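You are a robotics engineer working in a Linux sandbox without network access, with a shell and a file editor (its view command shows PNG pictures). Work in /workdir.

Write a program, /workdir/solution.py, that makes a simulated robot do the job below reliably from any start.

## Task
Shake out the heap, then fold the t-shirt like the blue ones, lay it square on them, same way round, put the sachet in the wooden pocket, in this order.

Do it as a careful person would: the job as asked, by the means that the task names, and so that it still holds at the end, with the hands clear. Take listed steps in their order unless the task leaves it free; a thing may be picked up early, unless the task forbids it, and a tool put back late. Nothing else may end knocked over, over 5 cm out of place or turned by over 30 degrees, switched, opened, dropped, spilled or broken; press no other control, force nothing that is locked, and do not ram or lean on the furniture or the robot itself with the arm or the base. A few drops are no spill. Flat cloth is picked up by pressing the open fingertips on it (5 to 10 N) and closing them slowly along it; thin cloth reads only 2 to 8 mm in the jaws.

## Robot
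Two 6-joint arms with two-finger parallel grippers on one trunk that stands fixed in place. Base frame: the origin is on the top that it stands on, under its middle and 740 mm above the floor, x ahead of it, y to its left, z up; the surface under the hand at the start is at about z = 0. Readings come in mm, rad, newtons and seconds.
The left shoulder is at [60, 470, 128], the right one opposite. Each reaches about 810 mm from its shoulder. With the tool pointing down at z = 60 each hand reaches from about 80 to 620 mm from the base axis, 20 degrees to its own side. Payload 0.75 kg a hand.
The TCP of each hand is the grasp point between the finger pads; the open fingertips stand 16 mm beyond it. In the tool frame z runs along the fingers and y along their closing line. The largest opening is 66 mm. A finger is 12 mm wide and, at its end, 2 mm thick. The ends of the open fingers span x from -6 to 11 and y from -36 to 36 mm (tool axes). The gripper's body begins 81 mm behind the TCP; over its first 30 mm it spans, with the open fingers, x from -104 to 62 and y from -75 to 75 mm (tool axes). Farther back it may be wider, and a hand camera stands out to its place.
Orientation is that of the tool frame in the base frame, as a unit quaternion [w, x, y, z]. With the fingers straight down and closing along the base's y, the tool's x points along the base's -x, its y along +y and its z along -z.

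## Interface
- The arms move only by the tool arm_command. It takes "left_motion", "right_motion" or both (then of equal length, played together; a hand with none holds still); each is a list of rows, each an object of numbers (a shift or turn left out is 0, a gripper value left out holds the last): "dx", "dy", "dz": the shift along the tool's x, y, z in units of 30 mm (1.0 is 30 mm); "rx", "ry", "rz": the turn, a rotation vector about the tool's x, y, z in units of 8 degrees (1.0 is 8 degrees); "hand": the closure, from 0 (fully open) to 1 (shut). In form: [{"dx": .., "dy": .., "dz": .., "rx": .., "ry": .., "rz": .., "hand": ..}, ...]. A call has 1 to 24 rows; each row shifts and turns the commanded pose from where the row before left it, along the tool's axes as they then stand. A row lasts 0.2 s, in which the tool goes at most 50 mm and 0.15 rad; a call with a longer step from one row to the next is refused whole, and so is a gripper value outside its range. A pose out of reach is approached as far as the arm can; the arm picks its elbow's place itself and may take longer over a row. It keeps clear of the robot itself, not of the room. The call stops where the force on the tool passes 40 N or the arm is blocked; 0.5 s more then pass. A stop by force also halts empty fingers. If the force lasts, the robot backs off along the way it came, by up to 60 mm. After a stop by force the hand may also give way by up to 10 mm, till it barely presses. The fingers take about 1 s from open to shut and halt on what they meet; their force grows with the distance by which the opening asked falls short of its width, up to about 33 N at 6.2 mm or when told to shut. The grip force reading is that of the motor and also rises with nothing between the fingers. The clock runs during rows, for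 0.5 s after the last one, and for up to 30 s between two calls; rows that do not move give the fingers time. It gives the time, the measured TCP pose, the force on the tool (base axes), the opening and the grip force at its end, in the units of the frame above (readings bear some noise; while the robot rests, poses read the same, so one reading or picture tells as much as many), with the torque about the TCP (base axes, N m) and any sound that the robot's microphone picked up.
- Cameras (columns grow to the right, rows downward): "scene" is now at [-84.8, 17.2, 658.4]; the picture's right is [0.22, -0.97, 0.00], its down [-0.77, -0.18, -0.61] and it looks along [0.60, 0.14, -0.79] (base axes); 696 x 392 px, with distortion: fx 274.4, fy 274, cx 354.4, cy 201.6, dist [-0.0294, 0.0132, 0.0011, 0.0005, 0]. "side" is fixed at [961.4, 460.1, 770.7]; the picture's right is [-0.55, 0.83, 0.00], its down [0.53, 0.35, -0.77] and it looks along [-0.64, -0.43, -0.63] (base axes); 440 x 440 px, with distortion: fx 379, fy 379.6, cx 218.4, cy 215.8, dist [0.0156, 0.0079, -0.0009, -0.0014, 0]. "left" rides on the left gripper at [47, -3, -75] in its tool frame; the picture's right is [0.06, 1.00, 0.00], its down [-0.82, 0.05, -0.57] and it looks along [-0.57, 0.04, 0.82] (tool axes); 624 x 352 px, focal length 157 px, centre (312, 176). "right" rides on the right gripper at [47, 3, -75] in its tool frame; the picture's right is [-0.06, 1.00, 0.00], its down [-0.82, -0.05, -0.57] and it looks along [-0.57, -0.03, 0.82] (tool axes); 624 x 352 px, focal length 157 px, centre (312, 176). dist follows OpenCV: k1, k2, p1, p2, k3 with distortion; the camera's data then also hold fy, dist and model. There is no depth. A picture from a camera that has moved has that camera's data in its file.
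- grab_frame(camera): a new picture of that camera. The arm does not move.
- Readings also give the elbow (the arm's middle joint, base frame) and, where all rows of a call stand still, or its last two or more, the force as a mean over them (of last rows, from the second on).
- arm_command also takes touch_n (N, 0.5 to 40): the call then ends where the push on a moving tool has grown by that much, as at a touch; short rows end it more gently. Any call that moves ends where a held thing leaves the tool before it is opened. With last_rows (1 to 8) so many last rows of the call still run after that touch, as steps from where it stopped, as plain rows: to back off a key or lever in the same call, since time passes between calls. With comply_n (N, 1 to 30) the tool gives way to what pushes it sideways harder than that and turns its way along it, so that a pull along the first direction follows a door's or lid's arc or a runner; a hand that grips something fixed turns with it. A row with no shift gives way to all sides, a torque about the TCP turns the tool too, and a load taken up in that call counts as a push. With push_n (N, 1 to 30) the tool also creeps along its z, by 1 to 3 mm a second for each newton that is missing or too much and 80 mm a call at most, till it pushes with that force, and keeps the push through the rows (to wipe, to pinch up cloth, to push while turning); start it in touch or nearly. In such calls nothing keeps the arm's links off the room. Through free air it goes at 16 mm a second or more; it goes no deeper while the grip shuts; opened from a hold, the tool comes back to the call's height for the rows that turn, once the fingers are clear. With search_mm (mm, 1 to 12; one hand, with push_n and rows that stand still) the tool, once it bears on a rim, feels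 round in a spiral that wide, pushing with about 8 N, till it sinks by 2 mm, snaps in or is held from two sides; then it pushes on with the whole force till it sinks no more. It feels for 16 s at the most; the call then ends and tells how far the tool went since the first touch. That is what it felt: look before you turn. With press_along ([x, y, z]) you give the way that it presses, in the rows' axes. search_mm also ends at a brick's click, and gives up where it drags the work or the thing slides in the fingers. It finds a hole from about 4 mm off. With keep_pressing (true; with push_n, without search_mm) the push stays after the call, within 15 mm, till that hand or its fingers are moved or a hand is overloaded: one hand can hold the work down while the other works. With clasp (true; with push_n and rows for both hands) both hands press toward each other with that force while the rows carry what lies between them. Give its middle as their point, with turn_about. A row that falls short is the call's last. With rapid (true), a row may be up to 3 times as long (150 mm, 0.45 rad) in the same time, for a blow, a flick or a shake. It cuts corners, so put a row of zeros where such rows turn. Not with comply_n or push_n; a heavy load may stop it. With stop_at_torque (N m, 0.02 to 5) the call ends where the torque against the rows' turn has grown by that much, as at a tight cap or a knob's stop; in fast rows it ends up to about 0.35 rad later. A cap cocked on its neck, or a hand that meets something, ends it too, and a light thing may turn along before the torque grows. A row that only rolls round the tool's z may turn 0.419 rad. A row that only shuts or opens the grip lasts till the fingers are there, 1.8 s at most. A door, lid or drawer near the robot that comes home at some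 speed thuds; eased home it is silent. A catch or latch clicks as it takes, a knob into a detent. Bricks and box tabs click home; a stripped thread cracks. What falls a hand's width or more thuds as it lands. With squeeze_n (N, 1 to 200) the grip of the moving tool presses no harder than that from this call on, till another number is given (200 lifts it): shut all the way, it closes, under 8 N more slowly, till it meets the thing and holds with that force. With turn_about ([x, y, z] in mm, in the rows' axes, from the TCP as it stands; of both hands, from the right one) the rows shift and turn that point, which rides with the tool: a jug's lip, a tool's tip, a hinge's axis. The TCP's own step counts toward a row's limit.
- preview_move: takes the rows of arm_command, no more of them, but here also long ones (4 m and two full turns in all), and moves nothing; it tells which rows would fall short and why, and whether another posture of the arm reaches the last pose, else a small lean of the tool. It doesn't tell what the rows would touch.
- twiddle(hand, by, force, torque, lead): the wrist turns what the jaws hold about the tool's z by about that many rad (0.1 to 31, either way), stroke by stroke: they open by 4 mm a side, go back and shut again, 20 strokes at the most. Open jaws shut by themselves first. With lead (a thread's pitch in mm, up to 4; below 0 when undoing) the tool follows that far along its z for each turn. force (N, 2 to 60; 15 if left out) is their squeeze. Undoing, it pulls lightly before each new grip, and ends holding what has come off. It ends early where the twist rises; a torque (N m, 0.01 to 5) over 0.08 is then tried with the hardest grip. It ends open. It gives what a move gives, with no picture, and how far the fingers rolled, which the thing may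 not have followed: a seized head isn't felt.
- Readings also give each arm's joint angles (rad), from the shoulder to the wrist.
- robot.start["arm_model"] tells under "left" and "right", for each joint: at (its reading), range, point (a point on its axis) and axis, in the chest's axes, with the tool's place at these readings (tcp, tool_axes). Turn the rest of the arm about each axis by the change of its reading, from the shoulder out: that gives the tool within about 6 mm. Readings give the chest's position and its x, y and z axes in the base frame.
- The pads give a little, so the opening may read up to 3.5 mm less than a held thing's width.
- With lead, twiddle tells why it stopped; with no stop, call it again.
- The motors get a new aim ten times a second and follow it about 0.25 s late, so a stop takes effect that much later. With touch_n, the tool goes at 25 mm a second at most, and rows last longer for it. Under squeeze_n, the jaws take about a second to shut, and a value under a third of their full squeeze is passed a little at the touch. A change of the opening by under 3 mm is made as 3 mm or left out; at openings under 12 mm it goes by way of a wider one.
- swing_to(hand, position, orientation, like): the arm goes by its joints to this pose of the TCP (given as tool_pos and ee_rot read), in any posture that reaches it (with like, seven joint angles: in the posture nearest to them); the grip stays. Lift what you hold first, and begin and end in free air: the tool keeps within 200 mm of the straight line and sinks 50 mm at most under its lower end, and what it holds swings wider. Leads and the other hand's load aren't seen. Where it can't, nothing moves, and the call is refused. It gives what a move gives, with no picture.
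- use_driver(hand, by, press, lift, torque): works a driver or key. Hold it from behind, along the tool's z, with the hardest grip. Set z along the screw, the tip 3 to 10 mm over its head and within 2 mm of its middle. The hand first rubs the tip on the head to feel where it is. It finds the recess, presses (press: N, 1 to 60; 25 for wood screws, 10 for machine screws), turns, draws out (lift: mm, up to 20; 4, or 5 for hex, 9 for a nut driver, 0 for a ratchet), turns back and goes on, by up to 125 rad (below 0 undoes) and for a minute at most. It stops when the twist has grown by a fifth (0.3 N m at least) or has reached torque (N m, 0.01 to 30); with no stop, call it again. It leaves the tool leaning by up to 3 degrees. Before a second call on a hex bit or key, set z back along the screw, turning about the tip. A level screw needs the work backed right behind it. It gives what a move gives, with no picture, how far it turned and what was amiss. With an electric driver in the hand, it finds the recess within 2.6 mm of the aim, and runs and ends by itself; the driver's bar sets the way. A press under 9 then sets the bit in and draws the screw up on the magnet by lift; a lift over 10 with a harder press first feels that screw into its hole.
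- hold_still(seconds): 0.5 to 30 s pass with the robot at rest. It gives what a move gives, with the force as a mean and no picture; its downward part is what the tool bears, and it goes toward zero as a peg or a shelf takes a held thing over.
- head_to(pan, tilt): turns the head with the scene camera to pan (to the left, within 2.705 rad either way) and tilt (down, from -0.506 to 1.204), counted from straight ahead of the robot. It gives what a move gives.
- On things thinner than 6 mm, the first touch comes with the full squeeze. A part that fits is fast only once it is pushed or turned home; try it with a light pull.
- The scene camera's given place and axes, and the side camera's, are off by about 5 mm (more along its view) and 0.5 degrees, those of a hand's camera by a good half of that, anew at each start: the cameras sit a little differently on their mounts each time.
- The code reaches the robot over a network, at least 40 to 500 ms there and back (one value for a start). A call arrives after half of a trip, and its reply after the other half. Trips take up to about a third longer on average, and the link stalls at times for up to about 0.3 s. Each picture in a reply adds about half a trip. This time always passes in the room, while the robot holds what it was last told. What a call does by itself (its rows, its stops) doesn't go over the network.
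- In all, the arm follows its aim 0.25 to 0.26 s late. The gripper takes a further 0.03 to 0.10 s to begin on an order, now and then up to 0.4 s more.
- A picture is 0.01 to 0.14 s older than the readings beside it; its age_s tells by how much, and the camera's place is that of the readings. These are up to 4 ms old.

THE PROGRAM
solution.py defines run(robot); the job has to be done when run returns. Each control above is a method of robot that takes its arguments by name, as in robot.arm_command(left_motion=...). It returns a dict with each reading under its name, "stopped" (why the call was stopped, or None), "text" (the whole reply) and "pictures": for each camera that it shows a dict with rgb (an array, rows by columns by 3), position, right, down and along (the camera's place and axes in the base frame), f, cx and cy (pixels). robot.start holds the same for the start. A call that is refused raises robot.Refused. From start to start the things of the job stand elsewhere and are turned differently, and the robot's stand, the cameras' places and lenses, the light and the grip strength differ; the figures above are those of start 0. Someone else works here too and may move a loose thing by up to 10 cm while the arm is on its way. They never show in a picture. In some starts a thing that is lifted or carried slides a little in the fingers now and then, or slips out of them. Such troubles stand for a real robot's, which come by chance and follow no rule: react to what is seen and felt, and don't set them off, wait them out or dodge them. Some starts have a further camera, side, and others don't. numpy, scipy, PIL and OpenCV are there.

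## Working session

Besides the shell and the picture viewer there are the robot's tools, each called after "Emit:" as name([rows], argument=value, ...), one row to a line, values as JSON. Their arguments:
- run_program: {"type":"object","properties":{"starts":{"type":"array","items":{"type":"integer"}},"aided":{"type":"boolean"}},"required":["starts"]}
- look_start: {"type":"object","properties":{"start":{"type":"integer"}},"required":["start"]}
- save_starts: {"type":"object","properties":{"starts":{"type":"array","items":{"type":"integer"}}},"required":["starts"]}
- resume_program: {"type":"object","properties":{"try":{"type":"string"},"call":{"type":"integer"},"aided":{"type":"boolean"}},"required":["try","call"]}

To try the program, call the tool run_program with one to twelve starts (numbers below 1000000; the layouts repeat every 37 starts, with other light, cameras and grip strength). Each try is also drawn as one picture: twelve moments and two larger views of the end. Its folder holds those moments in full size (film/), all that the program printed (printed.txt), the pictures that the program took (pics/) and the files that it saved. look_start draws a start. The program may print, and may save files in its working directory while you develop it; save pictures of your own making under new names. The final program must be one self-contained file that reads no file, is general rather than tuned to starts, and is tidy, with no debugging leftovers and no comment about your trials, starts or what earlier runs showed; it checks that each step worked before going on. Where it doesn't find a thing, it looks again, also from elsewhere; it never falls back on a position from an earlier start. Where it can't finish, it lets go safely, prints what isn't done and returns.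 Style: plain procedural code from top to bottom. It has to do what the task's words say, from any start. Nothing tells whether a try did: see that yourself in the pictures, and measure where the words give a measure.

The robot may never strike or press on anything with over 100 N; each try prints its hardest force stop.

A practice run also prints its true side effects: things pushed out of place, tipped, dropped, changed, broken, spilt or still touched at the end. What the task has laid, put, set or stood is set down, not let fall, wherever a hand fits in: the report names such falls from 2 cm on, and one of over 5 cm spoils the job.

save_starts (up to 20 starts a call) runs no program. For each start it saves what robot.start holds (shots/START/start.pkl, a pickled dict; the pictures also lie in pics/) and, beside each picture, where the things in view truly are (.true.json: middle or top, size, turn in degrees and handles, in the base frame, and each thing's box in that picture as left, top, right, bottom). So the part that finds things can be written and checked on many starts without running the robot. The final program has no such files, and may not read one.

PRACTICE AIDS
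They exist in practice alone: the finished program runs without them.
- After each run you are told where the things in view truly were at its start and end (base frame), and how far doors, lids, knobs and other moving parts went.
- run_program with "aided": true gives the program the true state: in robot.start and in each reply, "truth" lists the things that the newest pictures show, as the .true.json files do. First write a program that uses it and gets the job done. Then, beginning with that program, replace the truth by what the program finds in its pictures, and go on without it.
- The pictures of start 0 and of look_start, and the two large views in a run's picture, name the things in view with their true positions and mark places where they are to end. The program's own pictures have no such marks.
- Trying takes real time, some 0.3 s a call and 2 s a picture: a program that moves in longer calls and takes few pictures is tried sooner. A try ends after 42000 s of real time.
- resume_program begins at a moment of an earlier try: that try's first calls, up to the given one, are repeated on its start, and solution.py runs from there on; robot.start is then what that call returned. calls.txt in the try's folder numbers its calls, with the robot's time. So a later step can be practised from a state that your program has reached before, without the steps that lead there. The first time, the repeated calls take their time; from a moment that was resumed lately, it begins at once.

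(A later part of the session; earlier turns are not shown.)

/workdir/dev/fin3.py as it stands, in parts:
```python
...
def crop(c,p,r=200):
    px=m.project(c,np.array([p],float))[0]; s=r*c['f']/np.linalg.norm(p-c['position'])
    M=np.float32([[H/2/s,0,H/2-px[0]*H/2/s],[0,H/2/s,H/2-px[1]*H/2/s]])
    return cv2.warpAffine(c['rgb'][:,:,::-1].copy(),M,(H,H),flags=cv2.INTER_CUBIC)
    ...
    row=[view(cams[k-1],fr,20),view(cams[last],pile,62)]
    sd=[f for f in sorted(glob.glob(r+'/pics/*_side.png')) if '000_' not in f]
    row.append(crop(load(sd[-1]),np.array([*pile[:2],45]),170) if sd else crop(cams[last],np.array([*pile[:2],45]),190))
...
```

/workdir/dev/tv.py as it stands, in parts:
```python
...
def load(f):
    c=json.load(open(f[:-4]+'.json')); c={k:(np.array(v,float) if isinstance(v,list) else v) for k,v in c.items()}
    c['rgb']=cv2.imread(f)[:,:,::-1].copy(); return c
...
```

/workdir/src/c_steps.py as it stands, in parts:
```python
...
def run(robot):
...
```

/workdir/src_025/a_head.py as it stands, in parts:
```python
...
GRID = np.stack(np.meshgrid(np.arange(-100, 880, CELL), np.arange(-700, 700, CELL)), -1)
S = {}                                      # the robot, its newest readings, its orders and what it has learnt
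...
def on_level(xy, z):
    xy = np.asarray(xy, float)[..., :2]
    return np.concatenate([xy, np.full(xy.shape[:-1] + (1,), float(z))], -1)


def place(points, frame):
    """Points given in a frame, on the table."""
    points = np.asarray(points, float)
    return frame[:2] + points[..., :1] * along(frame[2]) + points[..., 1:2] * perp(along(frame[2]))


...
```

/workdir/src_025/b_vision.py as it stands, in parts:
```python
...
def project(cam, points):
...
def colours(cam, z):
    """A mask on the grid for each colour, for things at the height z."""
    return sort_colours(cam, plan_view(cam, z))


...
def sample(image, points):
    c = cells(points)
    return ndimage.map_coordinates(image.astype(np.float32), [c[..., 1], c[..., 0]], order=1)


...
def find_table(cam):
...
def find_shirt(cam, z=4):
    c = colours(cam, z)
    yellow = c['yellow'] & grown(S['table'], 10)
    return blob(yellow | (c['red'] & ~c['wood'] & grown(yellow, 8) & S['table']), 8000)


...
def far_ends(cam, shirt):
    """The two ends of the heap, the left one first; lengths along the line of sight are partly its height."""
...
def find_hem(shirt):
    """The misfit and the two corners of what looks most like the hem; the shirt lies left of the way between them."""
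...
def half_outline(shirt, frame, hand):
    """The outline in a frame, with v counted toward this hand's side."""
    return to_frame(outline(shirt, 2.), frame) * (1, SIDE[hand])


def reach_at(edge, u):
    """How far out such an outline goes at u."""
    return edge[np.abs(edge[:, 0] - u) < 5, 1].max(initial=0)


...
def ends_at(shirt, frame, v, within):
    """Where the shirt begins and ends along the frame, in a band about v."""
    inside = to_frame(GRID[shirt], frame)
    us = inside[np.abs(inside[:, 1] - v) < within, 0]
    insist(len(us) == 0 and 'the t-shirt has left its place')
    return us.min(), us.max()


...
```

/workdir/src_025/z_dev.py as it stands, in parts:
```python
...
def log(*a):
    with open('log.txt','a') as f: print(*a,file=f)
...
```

View /workdir/view/m.png

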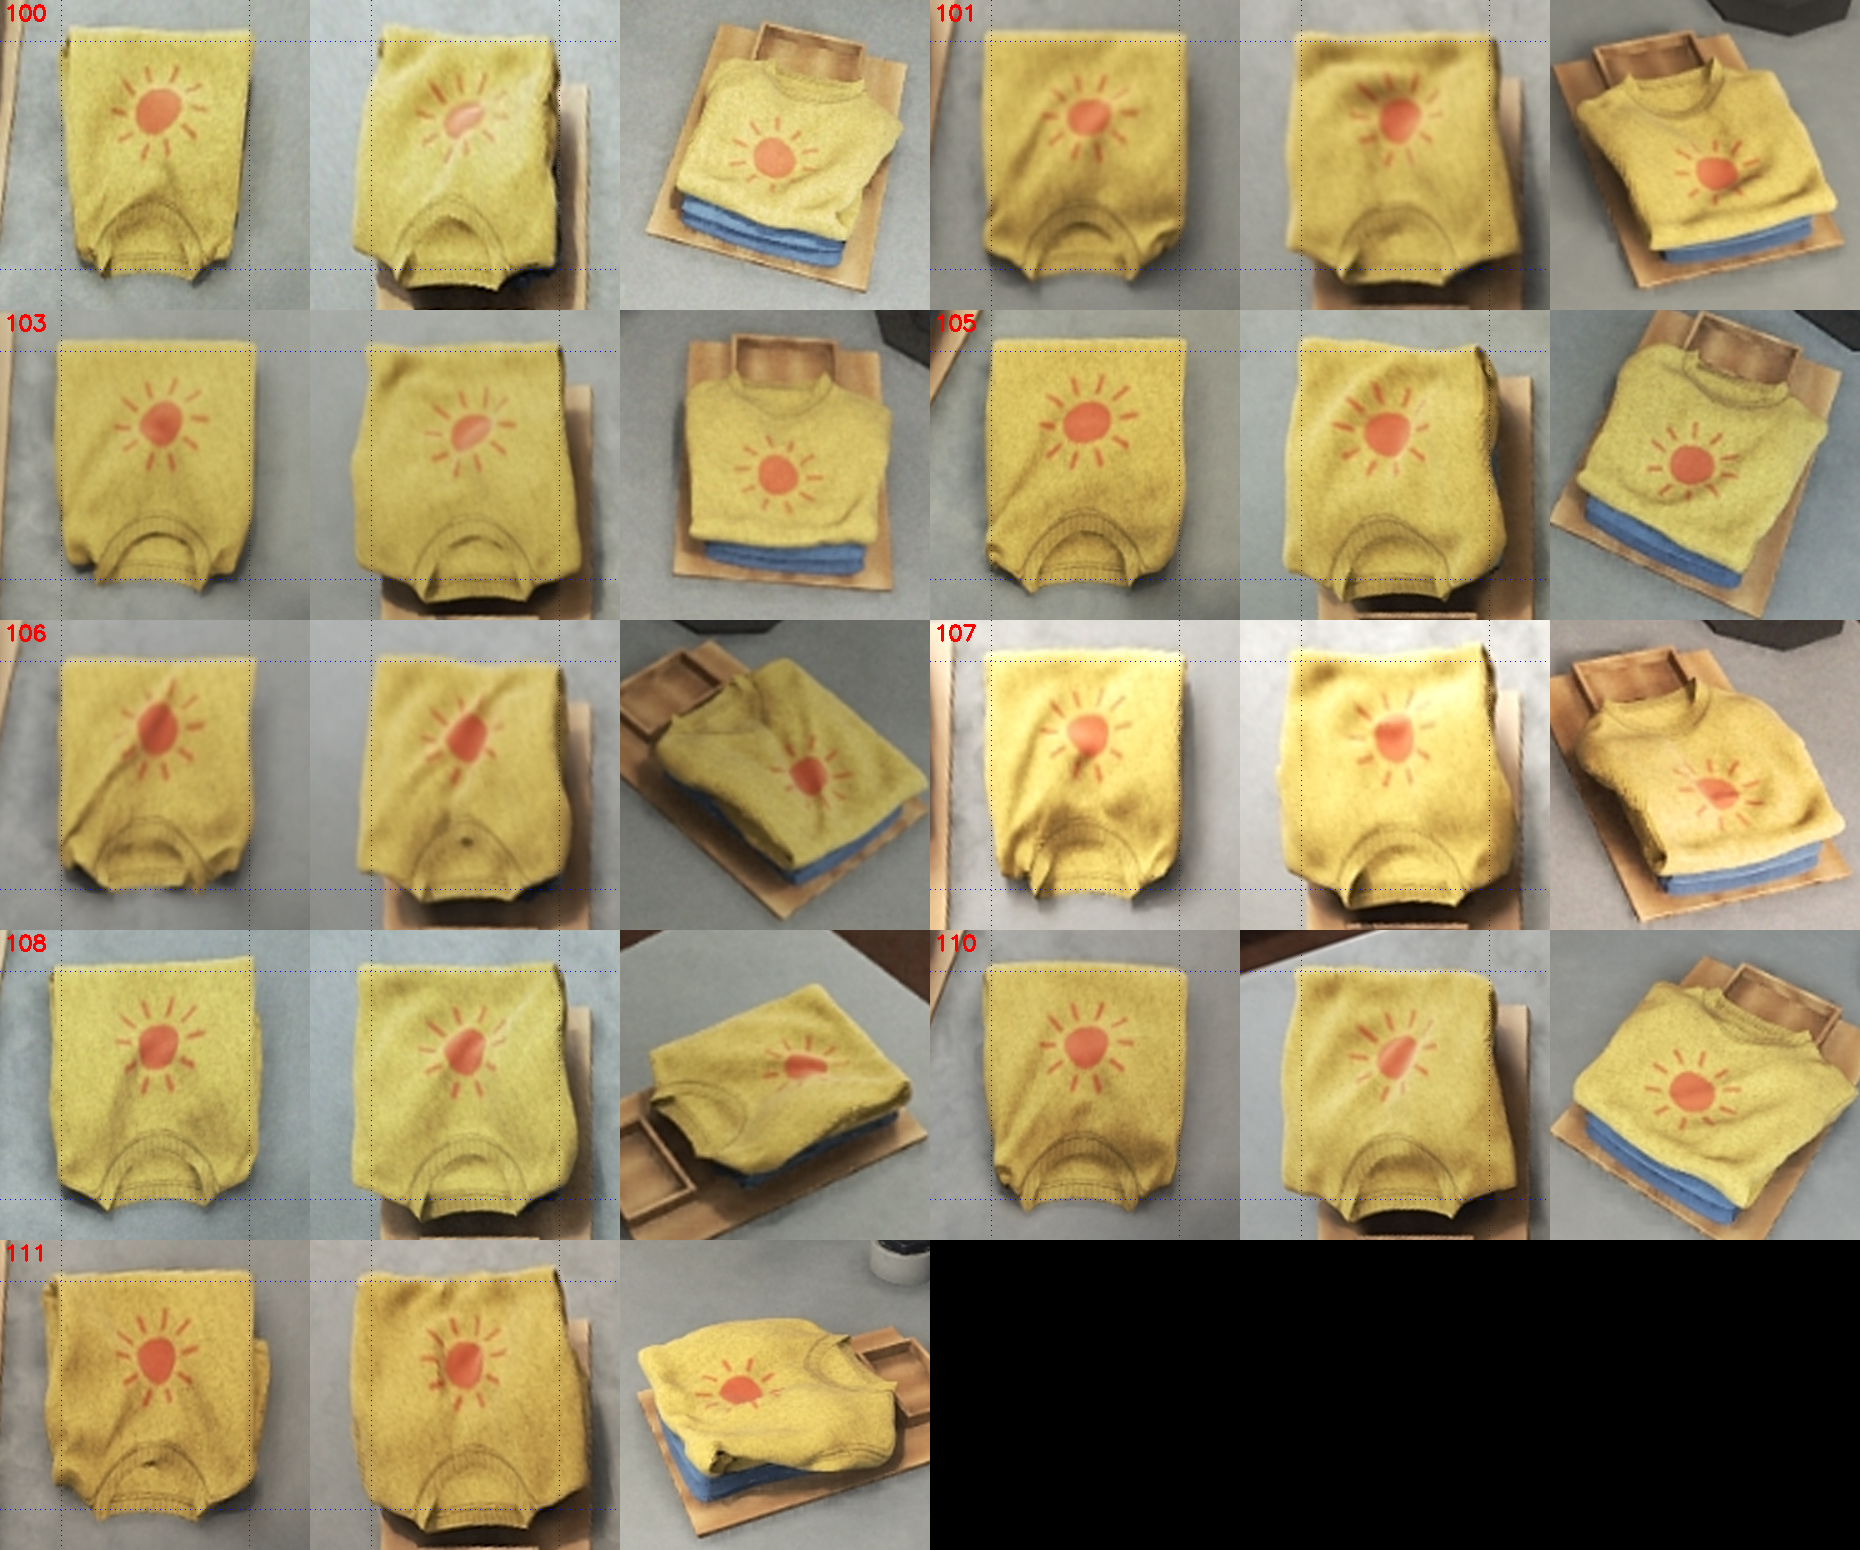

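```bash
cd /workdir && cat > dev/prof.py <<'E'
"""prof.py runs..: width profiles of strip, packet and the shirt on the pile"""
import sys,glob,re; sys.path.insert(0,'/workdir/dev'); sys.path.insert(0,'/workdir')
from tv import load
import numpy as np, cv2, os, solution as m
m.log=lambda *a:None
US=(-80,-55,-30,0,30,60,90)
def prof(sh,fr):
    e=[m.half_outline(sh,fr,h) for h in m.HANDS]; return np.array([[m.reach_at(k,u) for u in US] for k in e])
for r in sys.argv[1:]:
    L=open(r+'/log.txt').read(); g=re.findall(r'hang pile \[([^\]]*)\]',L); s=re.findall(r'frame \[([^\]]*)\] grips',L)
    if not g or 'on pile' not in L: continue
    pile=np.array(g[-1].split(),float); fr=np.array(s[-1].split(),float)
    fs=sorted(glob.glob(r+'/pics/*_scene.png'))[1:]; cams=[load(f) for f in fs]; m.S['table']=(m.GRID[...,0]<700)&(np.abs(m.GRID[...,1])<620)
    on=[i for i,c in enumerate(cams) if m.sample(m.colours(c,62)['yellow'],m.place(np.array([[-30,50],[-30,-50],[30,55.]]),pile)).min()>.5 and (i>6 or len(cams)<12)]
    k=on[0]; last=min(k+int(os.environ.get('K',2))+len(g)-1,len(cams)-1)
    a=m.find_shirt(cams[k-1],20); b=m.find_shirt(cams[last],62)
    st=re.findall(r'strip .*\[(\(20.*)\]',L)
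    print(r[5:], 'strip',[x[1]+x[2] for x in eval('['+st[-1]+']')] if st else '', re.findall(r"w \[([^\]]*)\]",L)[0])
    print('    packet',prof(a,fr).sum(0).round(),np.round(m.ends_at(a,fr,0,70)),' pile',prof(b,pile).sum(0).round(),np.round(m.ends_at(b,pile,0,70)),'L',prof(b,pile)[0].round(),'R',prof(b,pile)[1].round())
E
python3 dev/prof.py runs/025_start1* runs/024_start3; for s in 100 101 103 105 106 107 108 110 111; do echo "-- $s"; grep -E "sides|   fold |corner |hem now|   hem \[" runs/025_start$s/log.txt | cut -c1-130 | sed 's/array//g' | tr '\n' ' ' | sed 's/  */ /g'; echo; done
```

```text
025_start100 strip [168, 173, 175, 174, 175, 176, 170, 170, 168, 160] 74.  0.
    packet [160. 168. 173. 176. 182. 188. 192.] [-124.  124.]  pile [204. 200. 199. 190. 191. 184. 176.] [-138.  125.] L [111. 108. 107. 105. 100.  95.  85.] R [93. 92. 92. 86. 90. 89. 91.]
025_start101 strip [180, 183, 188, 188, 186, 184, 182, 182, 180, 178] 62. -3.
    packet [197. 196. 202. 204. 206. 204. 202.] [-123.  123.]  pile [229. 222. 220. 217. 206. 204. 202.] [-133.  121.] L [106. 103. 105. 108. 105. 102.  99.] R [123. 119. 115. 109. 101. 102. 104.]
025_start103 strip [181, 186, 187, 186, 184, 181, 179, 177, 173, 169] 75.  1.
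    packet [182. 191. 197. 199. 201. 200. 199.] [-125.  125.]  pile [225. 221. 223. 220. 207. 199. 193.] [-139.  121.] L [109. 110. 112. 113. 106. 100.  95.] R [115. 111. 111. 107. 101.  99.  98.]
025_start105 strip [166, 170, 176, 178, 179, 182, 181, 181, 183, 181] 72.  4.
    packet [187. 193. 198. 198. 197. 197. 195.] [-126.  126.]  pile [217. 214. 211. 203. 203. 201. 196.] [-135.  125.] L [108. 107. 107. 107. 105. 100.  95.] R [109. 108. 105.  96.  98. 100. 100.]
025_start106 strip [172, 177, 178, 177, 182, 180, 178, 180, 180, 184] 57.  1.
    packet [182. 193. 195. 192. 192. 191. 193.] [-116.  116.]  pile [209. 209. 208. 199. 197. 192. 189.] [-128.  118.] L [108. 105. 104. 102.  99.  94.  91.] R [101. 104. 104.  98.  98.  98.  98.]
025_start107 strip [174, 179, 186, 187, 186, 187, 185, 177, 172, 164] 79.  5.
    packet [180. 186. 192. 196. 196. 196. 198.] [-123.  123.]  pile [224. 228. 228. 226. 212. 204. 201.] [-134.  126.] L [111. 112. 113. 117. 112. 108. 105.] R [114. 117. 115. 109. 101.  97.  96.]
025_start108 strip [183, 188, 192, 194, 196, 195, 191, 190, 190, 182]  71. -12.
    packet [197. 204. 207. 210. 210. 210. 205.] [-125.  125.]  pile [220. 224. 221. 214. 209. 208. 207.] [-137.  120.] L [113. 111. 110. 111. 110. 108. 106.] R [107. 113. 112. 103.  99.  99. 100.]
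025_start110 strip [170, 177, 184, 188, 187, 188, 186, 184, 184, 178] 65. -3.
    packet [181. 184. 194. 201. 202. 202. 204.] [-124.  123.]  pile [231. 227. 219. 215. 208. 204. 196.] [-135.  118.] L [112. 110. 110. 112. 110. 105.  97.] R [119. 117. 109. 103.  98.  98.  99.]
025_start111 strip [183, 187, 191, 195, 200, 199, 197, 191, 186, 184] 51. -7.
    packet [201. 206. 215. 222. 222. 215. 212.] [-124.  124.]  pile [225. 228. 233. 234. 229. 214. 207.] [-136.  125.] L [105. 109. 112. 114. 113. 112. 110.] R [120. 120. 121. 121. 115. 103.  98.]
024_start3 strip  6.0, 6.4
    packet [179. 182. 186. 184. 176. 168. 163.] [-110.  110.]  pile [209. 212. 205. 202. 191. 176. 159.] [-120.  106.] L [110. 109. 102. 102.  97.  89.  79.] R [ 99. 103. 103. 100.  93.  86.  80.]
-- 100
== 66.3 sides waist {'left': ([ 55., 161.]), 'right': ([ 55., 161.])} fold left [ 55. 146.] [ 55. 146.] 36 fold right [ 55. 145.] [ 55. 145.] 37 == 92.8 sides waist {'left': ([55., 83.]), 'right': ([55., 88.])} == 92.8 sides cuff {'left': ([263., 219.]), 'right': ([275., 211.])} fold left [263. 200.] [288. 209.] -39 fold right [275. 192.] [295. 209.] -39 == 126.9 sides cuff {'left': ([273., 89.]), 'right': ([278., 81.])} corner left 416 80 corner right 412 84 hem [-11. 0.] drag [94. 0.] {'left': ([394.1347182 , 52.59297068]), 'right': ([379.40906581, -66.77767478])} 65.6 hem now [74. 0.] 
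-- 101
== 53.7 sides waist {'left': ([ 55., 158.]), 'right': ([ 55., 158.])} fold left [ 55. 142.] [ 55. 142.] 40 fold right [ 55. 143.] [ 55. 143.] 39 == 78.2 sides waist {'left': ([55., 84.]), 'right': ([ 55., 100.])} == 78.2 sides cuff {'left': ([265., 213.]), 'right': ([282., 220.])} fold left [265. 192.] [287. 204.] -34 fold right [282. 199.] [300. 211.] -41 == 102.0 sides cuff {'left': ([263., 87.]), 'right': ([284., 96.])} corner left 415 87 corner right 407 90 hem [-9. -2.] drag [82. 0.] {'left': ([382.10028125, 69.23871603]), 'right': ([376.95973209, -70.15435571])} 75.696 hem now [62. -3.] 
-- 103
== 64.2 sides waist {'left': ([ 55., 160.]), 'right': ([ 55., 159.])} fold left [ 55. 144.] [ 55. 144.] 38 fold right [ 55. 143.] [ 55. 143.] 39 == 88.7 sides waist {'left': ([55., 92.]), 'right': ([55., 92.])} == 88.7 sides cuff {'left': ([265., 226.]), 'right': ([276., 221.])} fold left [265. 203.] [291. 207.] -37 fold right [276. 200.] [300. 211.] -41 == 117.9 sides cuff {'left': ([261., 84.]), 'right': ([271., 94.])} corner left 419 86 corner right 422 83 hem [-9. 0.] drag [91. 0.] {'left': ([387.49026222, 68.06905596]), 'right': ([397.38835208, -63.06036463])} 71.564 hem now [75. 1.] 
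-- 105
== 50.4 sides waist {'left': ([ 55., 161.]), 'right': ([ 55., 161.])} fold left [ 55. 145.] [ 55. 145.] 37 fold right [ 55. 143.] [ 55. 143.] 39 == 76.2 sides waist {'left': ([55., 84.]), 'right': ([55., 87.])} == 76.2 sides cuff {'left': ([268., 221.]), 'right': ([282., 225.])} fold left [268. 198.] [293. 206.] -36 fold right [282. 203.] [300. 210.] -40 == 100.6 sides cuff {'left': ([303., 105.]), 'right': ([284., 77.])} corner left 427 89 corner right 419 92 hem [-7. -2.] drag [86. 0.] {'left': ([395.63311233, 67.1109296 ]), 'right': ([393.31882286, -69.64504141])} 74.377 hem now [72. 4.] 
-- 106
== 51.6 sides waist {'left': ([ 55., 155.]), 'right': ([ 55., 155.])} fold left [ 55. 139.] [ 55. 139.] 43 fold right [ 55. 139.] [ 55. 139.] 43 == 72.3 sides waist {'left': ([55., 93.]), 'right': ([55., 87.])} == 72.3 sides cuff {'left': ([268., 213.]), 'right': ([273., 223.])} fold left [268. 191.] [290. 204.] -34 fold right [273. 201.] [298. 209.] -39 == 97.2 sides cuff {'left': ([284., 94.]), 'right': ([312., 86.])} corner left 410 92 corner right 405 92 hem [-6. -0.] drag [75. 0.] {'left': ([380.39189132, 71.66871052]), 'right': ([374.88194786, -69.79249159])} 76.730 hem now [57. 1.] 
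-- 107
== 66.5 sides waist {'left': ([ 55., 159.]), 'right': ([ 55., 159.])} fold left [ 55. 143.] [ 55. 143.] 39 fold right [ 55. 145.] [ 55. 145.] 37 == 89.2 sides waist {'left': ([55., 88.]), 'right': ([55., 92.])} == 89.2 sides cuff {'left': ([266., 220.]), 'right': ([311., 191.])} fold left [266. 200.] [291. 209.] -39 fold right [311. 176.] [311. 188.] -18 == 116.2 sides cuff {'left': ([250., 84.]), 'right': ([242., 103.])} corner left 426 85 corner right 421 80 hem [-10. 3.] drag [98. 0.] {'left': ([389.23907106, 64.59265203]), 'right': ([394.98093474, -57.79969645])} 67.1 hem now [79. 5.] 
-- 108
== 62.4 sides waist {'left': ([ 55., 157.]), 'right': ([ 55., 157.])} fold left [ 55. 141.] [ 55. 141.] 41 fold right [ 55. 140.] [ 55. 140.] 42 == 88.1 sides waist {'left': ([55., 93.]), 'right': ([55., 93.])} == 88.1 sides cuff {'left': ([265., 221.]), 'right': ([283., 216.])} fold left [265. 199.] [290. 207.] -37 fold right [283. 196.] [300. 212.] -42 == 115.7 sides cuff {'left': ([292., 101.]), 'right': ([247., 92.])} corner left 419 90 corner right 411 92 hem [-9. 1.] drag [88. 0.] {'left': ([387.67533981, 70.72000831]), 'right': ([378.52769441, -74.18592486])} 78.452 hem now [ 71. -12.] 
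-- 110
== 55.5 sides waist {'left': ([ 55., 162.]), 'right': ([ 55., 162.])} fold left [ 55. 146.] [ 55. 146.] 36 fold right [ 55. 146.] [ 55. 146.] 36 == 77.5 sides waist {'left': ([55., 82.]), 'right': ([55., 90.])} == 77.5 sides cuff {'left': ([268., 221.]), 'right': ([280., 227.])} fold left [268. 199.] [292. 207.] -37 fold right [280. 206.] [300. 211.] -41 == 103.8 sides cuff {'left': ([284., 98.]), 'right': ([236., 90.])} corner left 424 87 corner right 412 91 hem [-4. 0.] drag [75. 0.] {'left': ([395.99721899, 67.86404539]), 'right': ([383.07902877, -73.30463164])} 76.584 hem now [65. -3.] 
-- 111
== 56.7 sides waist {'left': ([ 55., 158.]), 'right': ([ 55., 159.])} fold left [ 55. 141.] [ 55. 141.] 41 fold right [ 55. 145.] [ 55. 145.] 37 == 79.2 sides waist {'left': ([55., 89.]), 'right': ([55., 95.])} == 79.2 sides cuff {'left': ([269., 221.]), 'right': ([278., 170.])} fold left [269. 200.] [294. 209.] -39 fold right [278. 152.] [278. 152.] 18 == 105.0 sides cuff {'left': ([295., 94.]), 'right': ([233., 106.])} corner left 412 97 corner right 414 87 hem [-5. -0.] drag [73. 0.] {'left': ([380.19677923, 75.18435586]), 'right': ([386.66558004, -63.56656222])} 75.375 hem now [51. -7.] 
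```

```bash
cd /workdir && python3 - <<'E'
import sys,glob,re; sys.path.insert(0,'/workdir/dev'); sys.path.insert(0,'/workdir')
import fin3; from fin3 import *
fin3.H=370; ims=[]
for s in (100,101,103,105,106,107,108,110,111):
    r=f'runs/025_start{s}'; L=open(r+'/log.txt').read(); pile=np.array(re.findall(r'hang pile \[([^\]]*)\]',L)[-1].split(),float); fr=np.array(re.findall(r'frame \[([^\]]*)\] grips',L)[-1].split(),float)
    sd=[f for f in sorted(glob.glob(r+'/pics/*_side.png')) if '000_' not in f]
    if not sd: continue
    for f,p in ((sd[-4],[*m.place((-30,0),fr),190]),(sd[-3],[*m.place((-150,0),pile),190])):
        im=crop(load(f),np.array(p,float),175); cv2.putText(im,str(s),(4,20),0,0.7,(0,0,255),2); ims.append(im)
while len(ims)%5: ims.append(ims[0]*0)
cv2.imwrite('/workdir/view/m.png',np.vstack([np.hstack(ims[i:i+5]) for i in range(0,len(ims),5)]))
E
```

```text
(no output)
```

View /workdir/view/m.png

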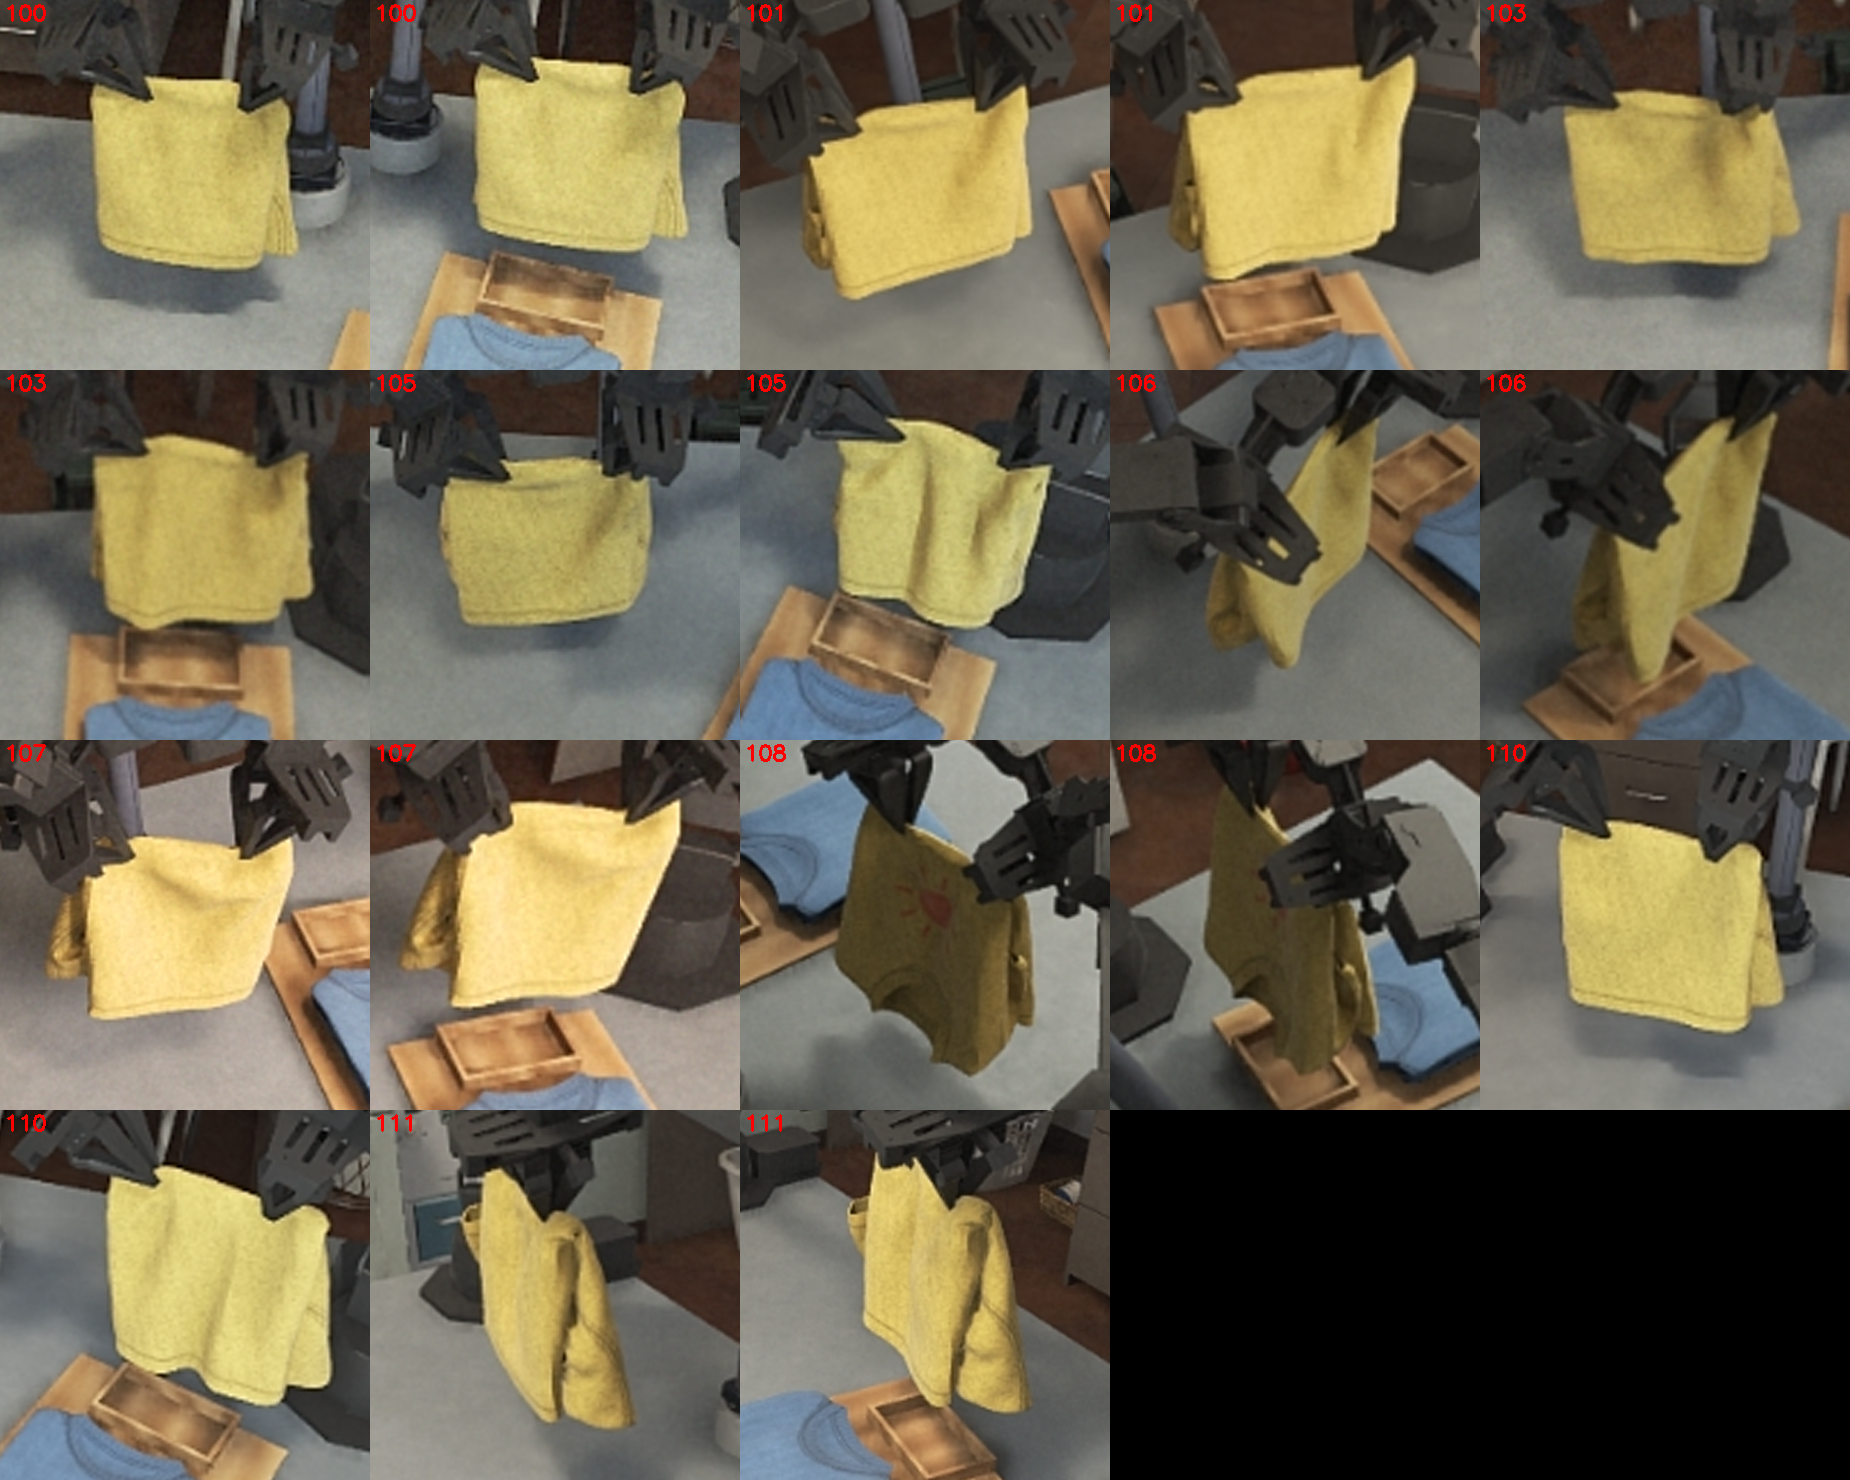

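```bash
cd /workdir && cut -c1-200 runs/025_start102/log.txt | head -150
```

```text
== 3.0 shake out None hem 10.4 area 31712.0 print False
   unreachable? left [640.  40.  21.] None
   STOPPED 9.5 None ['left hand out of reach, approached as far as the arm can: row 6 (row 6: joint 2 at its end (1 is at the shoulder); short by 13.0 mm and 0.0 rad)']
   MISHAP RuntimeError: a place is out of reach
[mishap] t=9.5
    l tip=[634.8  48.   25.1] err=[0. 0. 0.] F=[1.9, -1.3, -0.4] w=35.9 g=0.2
    r tip=[ 197.3 -417.4  264.6] err=[-2.7  2.6 -0.4] F=[2.5, 0.6, 1.4] w=65.9 g=0.0
== 12.9 shake out None hem 18.6 area 30732.0 print False
   lag {'left': array([ 0.1, -2.2,  9.7])} F {'left': np.float64(1.6)}
[down] t=19.1
    l tip=[607.7  82.9   7. ] err=[ 1.  -4.1 14.5] F=[1.5, -1.8, 6.0] w=35.9 g=0.0
[down] t=20.1
    l tip=[610.2  81.3   6.3] err=[ 3.5 -5.7 24.4] F=[-6.3, 2.8, 11.1] w=35.7 g=0.0
[pinch] t=27.8
    l tip=[612.7  84.4   4.8] err=[ 8.8 -5.5 22.8] F=[9.0, -6.4, 12.7] w=4.4 g=4.0
== 33.3 shake out None hem 11.3 area 37612.0 print False
   place [165. -55.] room 67
   lag {'left': array([-0.9, -1.9,  8.7]), 'right': array([ 0.4, -2.5, -2. ])} F {'left': np.float64(1.4), 'right': np.float64(2.1)}
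[down] t=39.5
    l tip=[458.4 242.7   4.1] err=[ 0.9 -3.9  8.2] F=[0.7, -1.0, 3.9] w=34.4 g=0.0
    r tip=[503.8  -6.7   7.6] err=[ 3.3 -2.2  5.5] F=[-0.5, -1.3, 5.9] w=35.9 g=0.1
[down] t=40.5
    l tip=[459.4 242.3   2.5] err=[ 1.8 -4.3 13.5] F=[-9.4, 5.0, 19.5] w=34.4 g=0.1
    r tip=[506.1  -4.4   7.6] err=[ 5.6  0.2 15.4] F=[0.6, 0.4, 12.7] w=35.7 g=0.0
[pinch] t=43.3
    l tip=[463.6 248.9   1.3] err=[ 5.3  6.3 11.6] F=[-1.6, 9.4, 12.7] w=1.7 g=28.8
    r tip=[504.6  -1.    6.7] err=[ 4.7 -0.4 14.5] F=[-6.7, -7.2, 11.4] w=3.0 g=28.7
   STOPPED 45.9 stopped in row 8 (left hand): the held thing left the tool; the commanded pose is now the measured one []
   MISHAP RuntimeError: stopped in row 8 (left hand): the held thing left the tool; the commanded pose is now the measured one
[mishap] t=45.9
    l tip=[430.  206.8 207.2] err=[0. 0. 0.] F=[-0.3, 1.4, -1.1] w=0.0 g=20.6
    r tip=[461.9 -80.9 198.4] err=[0. 0. 0.] F=[-0.6, -1.2, -0.9] w=3.0 g=29.5
== 56.3 shake out mishaps hem 9.4 area 42756.0 print False
   place [165. -55.] room 66
   lag {'left': array([-1. , -0.8,  2.4]), 'right': array([ 4.2,  2.7, 10. ])} F {'left': np.float64(-0.3), 'right': np.float64(3.2)}
[down] t=64.2
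    l tip=[551.2 -16.5   7.9] err=[ 1.2 -4.4  9.9] F=[1.3, -1.9, 2.7] w=35.9 g=0.1
    r tip=[ 262.3 -156.1    7.4] err=[ 5.3  1.9 10.2] F=[0.5, 0.3, 4.0] w=33.8 g=0.2
[down] t=65.7
    l tip=[554.5 -20.5   3.8] err=[ 4.5 -8.4 23.6] F=[1.0, -1.2, 10.0] w=36.1 g=0.2
    r tip=[ 263.2 -152.6    6.9] err=[ 6.2  5.3 14.2] F=[1.2, -0.8, 10.9] w=35.9 g=0.0
[pinch] t=68.7
    l tip=[548.6 -27.5   4.6] err=[  1.9 -13.2  24.4] F=[4.7, -7.2, 14.0] w=2.1 g=28.7
    r tip=[ 263.4 -151.7    6.4] err=[ 3.1  4.  13.7] F=[-3.5, -5.0, 11.1] w=3.0 g=28.8
== 82.5 shake out spread hem 6.6 area 81720.0 print False
   place [120. -55.] room 26
   match left [2. 4.] miss 0.012
   edge left -3.0
   edge left None
   match right [0. 2.] miss 0.006
   edge right 7.0
   edge right 3.0
   lag {'left': array([ 2.5, -6.2,  6.6]), 'right': array([-2.2, -1.1,  6.4])} F {'left': np.float64(2.3), 'right': np.float64(-0.3)}
[down] t=89.3
    l tip=[170.1 148.    1.7] err=[ 3.5 -5.5  5.1] F=[0.2, -2.0, 3.5] w=28.1 g=0.5
    r tip=[446.4   5.    7.5] err=[ 3.5  3.3 15.5] F=[1.3, 0.0, 7.3] w=27.9 g=0.6
[down] t=90.1
    l tip=[170.6 146.6   0.3] err=[ 3.9 -6.9  7.6] F=[-0.8, 1.4, 9.5] w=27.9 g=0.1
[pinch] t=92.1
    l tip=[177.  140.1   0.8] err=[ 2.1 -4.8  9.2] F=[-4.3, 5.9, 13.3] w=3.6 g=28.9
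    r tip=[440.    7.    7.4] err=[13.4  2.5 17.7] F=[10.0, 5.8, 12.6] w=2.1 g=28.7
   hem span 147 of 157
   tension -1.8
== 113.3 shake out hem hem 5.0 area 100936.0 print True
   place [120. -55.] room 26
   match left [4. 0.] miss 0.037
   edge left 1.0
   edge left 5.0
   match right [-4. -6.] miss 0.017
   edge right 5.0
   edge right 4.0
   lag {'left': array([ 4.4, -5.8,  6.6]), 'right': array([5.3, 3.7, 8.2])} F {'left': np.float64(1.7), 'right': np.float64(2.0)}
[down] t=118.9
    l tip=[150.1  98.9   6.5] err=[ 6.4 -9.4 10.5] F=[0.8, -1.1, 12.8] w=28.1 g=0.0
    r tip=[ 139.3 -216.2    3.6] err=[5.3 5.  7.6] F=[-0.7, -0.8, 9.7] w=28.1 g=0.7
[pinch] t=120.9
    l tip=[151.4  91.2   7.1] err=[ 4.  -5.2 11.8] F=[-2.7, 8.2, 15.9] w=2.9 g=29.2
    r tip=[ 142.3 -206.9    3.4] err=[4.8 3.7 8.2] F=[-3.2, -8.7, 16.4] w=2.5 g=29.3
   hem span 157 of 157
   tension -1.6
== 138.1 shake out hem hem 5.4 area 121536.0 print True
   place [120. -55.] room 27
   match left [-2.  8.] miss 0.05
   edge left -1.0
   edge left 10.0
   match right [0. 2.] miss 0.012
   edge right 3.0
   edge right None
   lag {'left': array([ 1.6, -4. , -1.7]), 'right': array([ 4. , -0.4,  2.9])} F {'left': np.float64(0.5), 'right': np.float64(0.8)}
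[down] t=144.4
    l tip=[407.  148.1   8.2] err=[ 2.6 -5.3  5.4] F=[1.3, -0.9, 1.7] w=28.1 g=0.2
    r tip=[142.7 111.2   5.5] err=[6.1 4.  9.5] F=[-0.3, -2.2, 12.3] w=27.7 g=0.1
[down] t=145.3
    l tip=[407.9 148.2   1.7] err=[ 3.5 -5.3  7.2] F=[1.2, -1.0, 1.9] w=28.1 g=0.0
[down] t=146.1
    l tip=[408.5 148.3   0. ] err=[ 4.1 -5.1 13.8] F=[-6.1, 5.5, 20.8] w=27.2 g=0.1
[pinch] t=148.1
    l tip=[413.7 151.4  -1.2] err=[22.4  3.6 11.8] F=[11.5, 4.7, 12.1] w=0.0 g=22.1
    r tip=[149.9 111.4   6.1] err=[-2.3  7.8 10.7] F=[-2.4, 8.5, 11.5] w=3.4 g=28.9
   MISSED ['left']
   match left [-2.  8.] miss 0.056
   edge left -2.0
   edge left 9.0
   lag {'left': array([ 3.9, -4.4,  8.3])} F {'left': np.float64(3.3)}
[down] t=152.3
    l tip=[402.4 146.4   1.9] err=[ 4.5 -5.   8.8] F=[1.9, -1.2, 3.0] w=27.0 g=0.1
[down] t=153.2
    l tip=[404.6 143.9   1.4] err=[ 6.6 -7.5 16.4] F=[-1.9, 1.2, 13.5] w=27.2 g=0.6
[pinch] t=155.3
    l tip=[399.6 139.7   1.2] err=[14.4 -6.2 15.4] F=[8.4, -2.9, 14.4] w=0.0 g=22.5
   MISSED ['left']
   match left [-4. 12.] miss 0.071
   edge left 0.0
   edge left 13.0
   lag {'left': array([ 2.7, -5. ,  0.8])} F {'left': np.float64(1.1)}
[down] t=159.4
    l tip=[401.9 154.8   7.6] err=[ 2.2 -5.7  6.3] F=[2.2, -1.1, 2.4] w=37.0 g=0.0
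[down] t=160.2
    l tip=[402.2 155.7   2.1] err=[ 2.5 -4.9  8.8] F=[0.9, -0.7, 2.6] w=37.0 g=0.1
[down] t=161.0
    l tip=[402.5 155.7   1.4] err=[ 2.9 -4.9 16. ] F=[-7.2, 6.8, 17.5] w=35.7 g=0.1
[pinch] t=163.1
    l tip=[410.  158.7  -1.9] err=[26.3  5.  15.3] F=[13.7, 6.5, 15.0] w=0.0 g=22.6
   MISSED ['left']
   MISHAP RuntimeError: the fingers get no hold of the t-shirt
[mishap] t=163.1
    l tip=[410.  158.7  -1.9] err=[26.3  5.  15.3] F=[13.7, 6.5, 15.0] w=0.0 g=22.6
    r tip=[151.8 110.4   5.9] err=[-0.4  6.7 10.5] F=[-2.3, 4.5, 10.1] w=3.4 g=28.8
== 167.7 shake out hem hem 7.1 area 123144.0 print True
   MISHAP RuntimeError: the t-shirt does not come to lie flat
[mishap] t=167.7
    l tip=[198.8 418.8 260.2] err=[-1.2 -1.2 -4.8] F=[1.2, -0.3, -3.3] w=40.1 g=0.0
    r tip=[ 200.7 -417.5  266. ] err=[0.7 2.5 1. ] F=[0.8, 0.1, -2.7] w=40.5 g=0.1
== 170.0 shake out None hem 7.1 area 123128.0 print True
   place [165. -55.] room 66
   lag {'left': array([ 3.8, -6. , 10.2]), 'right': array([4.4, 3.5, 5.1])} F {'left': np.float64(1.6), 'right': np.float64(3.1)}
[down] t=175.9
    l tip=[397.6 143.    4.8] err=[ 4.5 -6.   9.1] F=[0.7, -1.1, 2.4] w=35.9 g=0.1
    r tip=[ 138.2 -208.1    5.9] err=[5.1 4.8 4.6] F=[0.3, 0.7, 2.8] w=35.5 g=0.0
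[down] t=176.7
    l tip=[397.6 143.4   2. ] err=[ 4.4 -5.6 14.4] F=[-8.9, 7.1, 20.4] w=35.9 g=0.0
    r tip=[ 138.1 -208.4    5.3] err=[4.9 4.5 6.6] F=[-3.6, -13.3, 26.8] w=35.1 g=0.0
[pinch] t=179.3
    l tip=[398.1 139.7   2.9] err=[ 7.3 -6.  14.1] F=[-1.7, 3.0, 11.3] w=1.5 g=28.8
    r tip=[ 135.1 -206.5    4.9] err=[-0.4  3.1  5.2] F=[-9.9, -10.6, 13.2] w=2.9 g=28.8
== 193.2 shake out spread hem 8.0 area 78580.0 print True
   place [120. -55.] room 26
   match left [4. 8.] miss 0.031
   edge left None
   edge left 8.0
```

```bash
cd /workdir && cat > dev/tops.py <<'E'
"""tops.py run..: top views of the first scene pictures, with found hem and ends"""
import sys,glob,re; sys.path.insert(0,'/workdir/dev'); sys.path.insert(0,'/workdir')
from tv import load
import numpy as np, cv2, os, solution as m
m.log=lambda *a:None
ims=[]; n=int(os.environ.get('N',5)); H=370
for r in sys.argv[1:]:
    fs=sorted(glob.glob(r+'/pics/*_scene.png'))[1:]; cams=[load(f) for f in fs]; m.S['table']=m.find_table(cams[0])
    for f,c in list(zip(fs,cams))[int(os.environ.get('A',2)):int(os.environ.get('B',12))]:
        S=700/H; xx,yy=np.meshgrid(720-S*np.arange(H),330-S*np.arange(H),indexing='ij')
        im=cv2.remap(c['rgb'],m.project(c,m.on_level(np.stack([xx,yy],-1),4)),None,cv2.INTER_CUBIC)[:,:,::-1].copy()
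        px=lambda p:(int((330-p[1])/S),int((720-p[0])/S))
        sh=m.find_shirt(c); t=''
        if sh is not None:
            mis,hem=m.find_hem(sh); t=f'{mis:.1f} {sh.sum()*4//1000}'
            if hem is not None: cv2.line(im,px(hem[0]),px(hem[1]),(255,0,0),1)
            for e in m.far_ends(c,sh): cv2.circle(im,px(e),4,(0,0,255),1)
        cv2.putText(im,r.split('start')[-1]+':'+os.path.basename(f)[:3]+' '+t,(4,20),0,0.6,(0,0,255),2); ims.append(im)
while len(ims)%n: ims.append(ims[0]*0)
cv2.imwrite('/workdir/view/m.png',np.vstack([np.hstack(ims[i:i+n]) for i in range(0,len(ims),n)]))
E
B=13 python3 dev/tops.py runs/025_start102 && cp view/m.png view/a.png && B=10 python3 dev/tops.py runs/025_start109 && python3 -c "
import cv2,numpy as np
cv2.imwrite('view/m.png',np.vstack([cv2.imread('view/a.png'),cv2.imread('view/m.png')]))"
```

```text
(no output)
```

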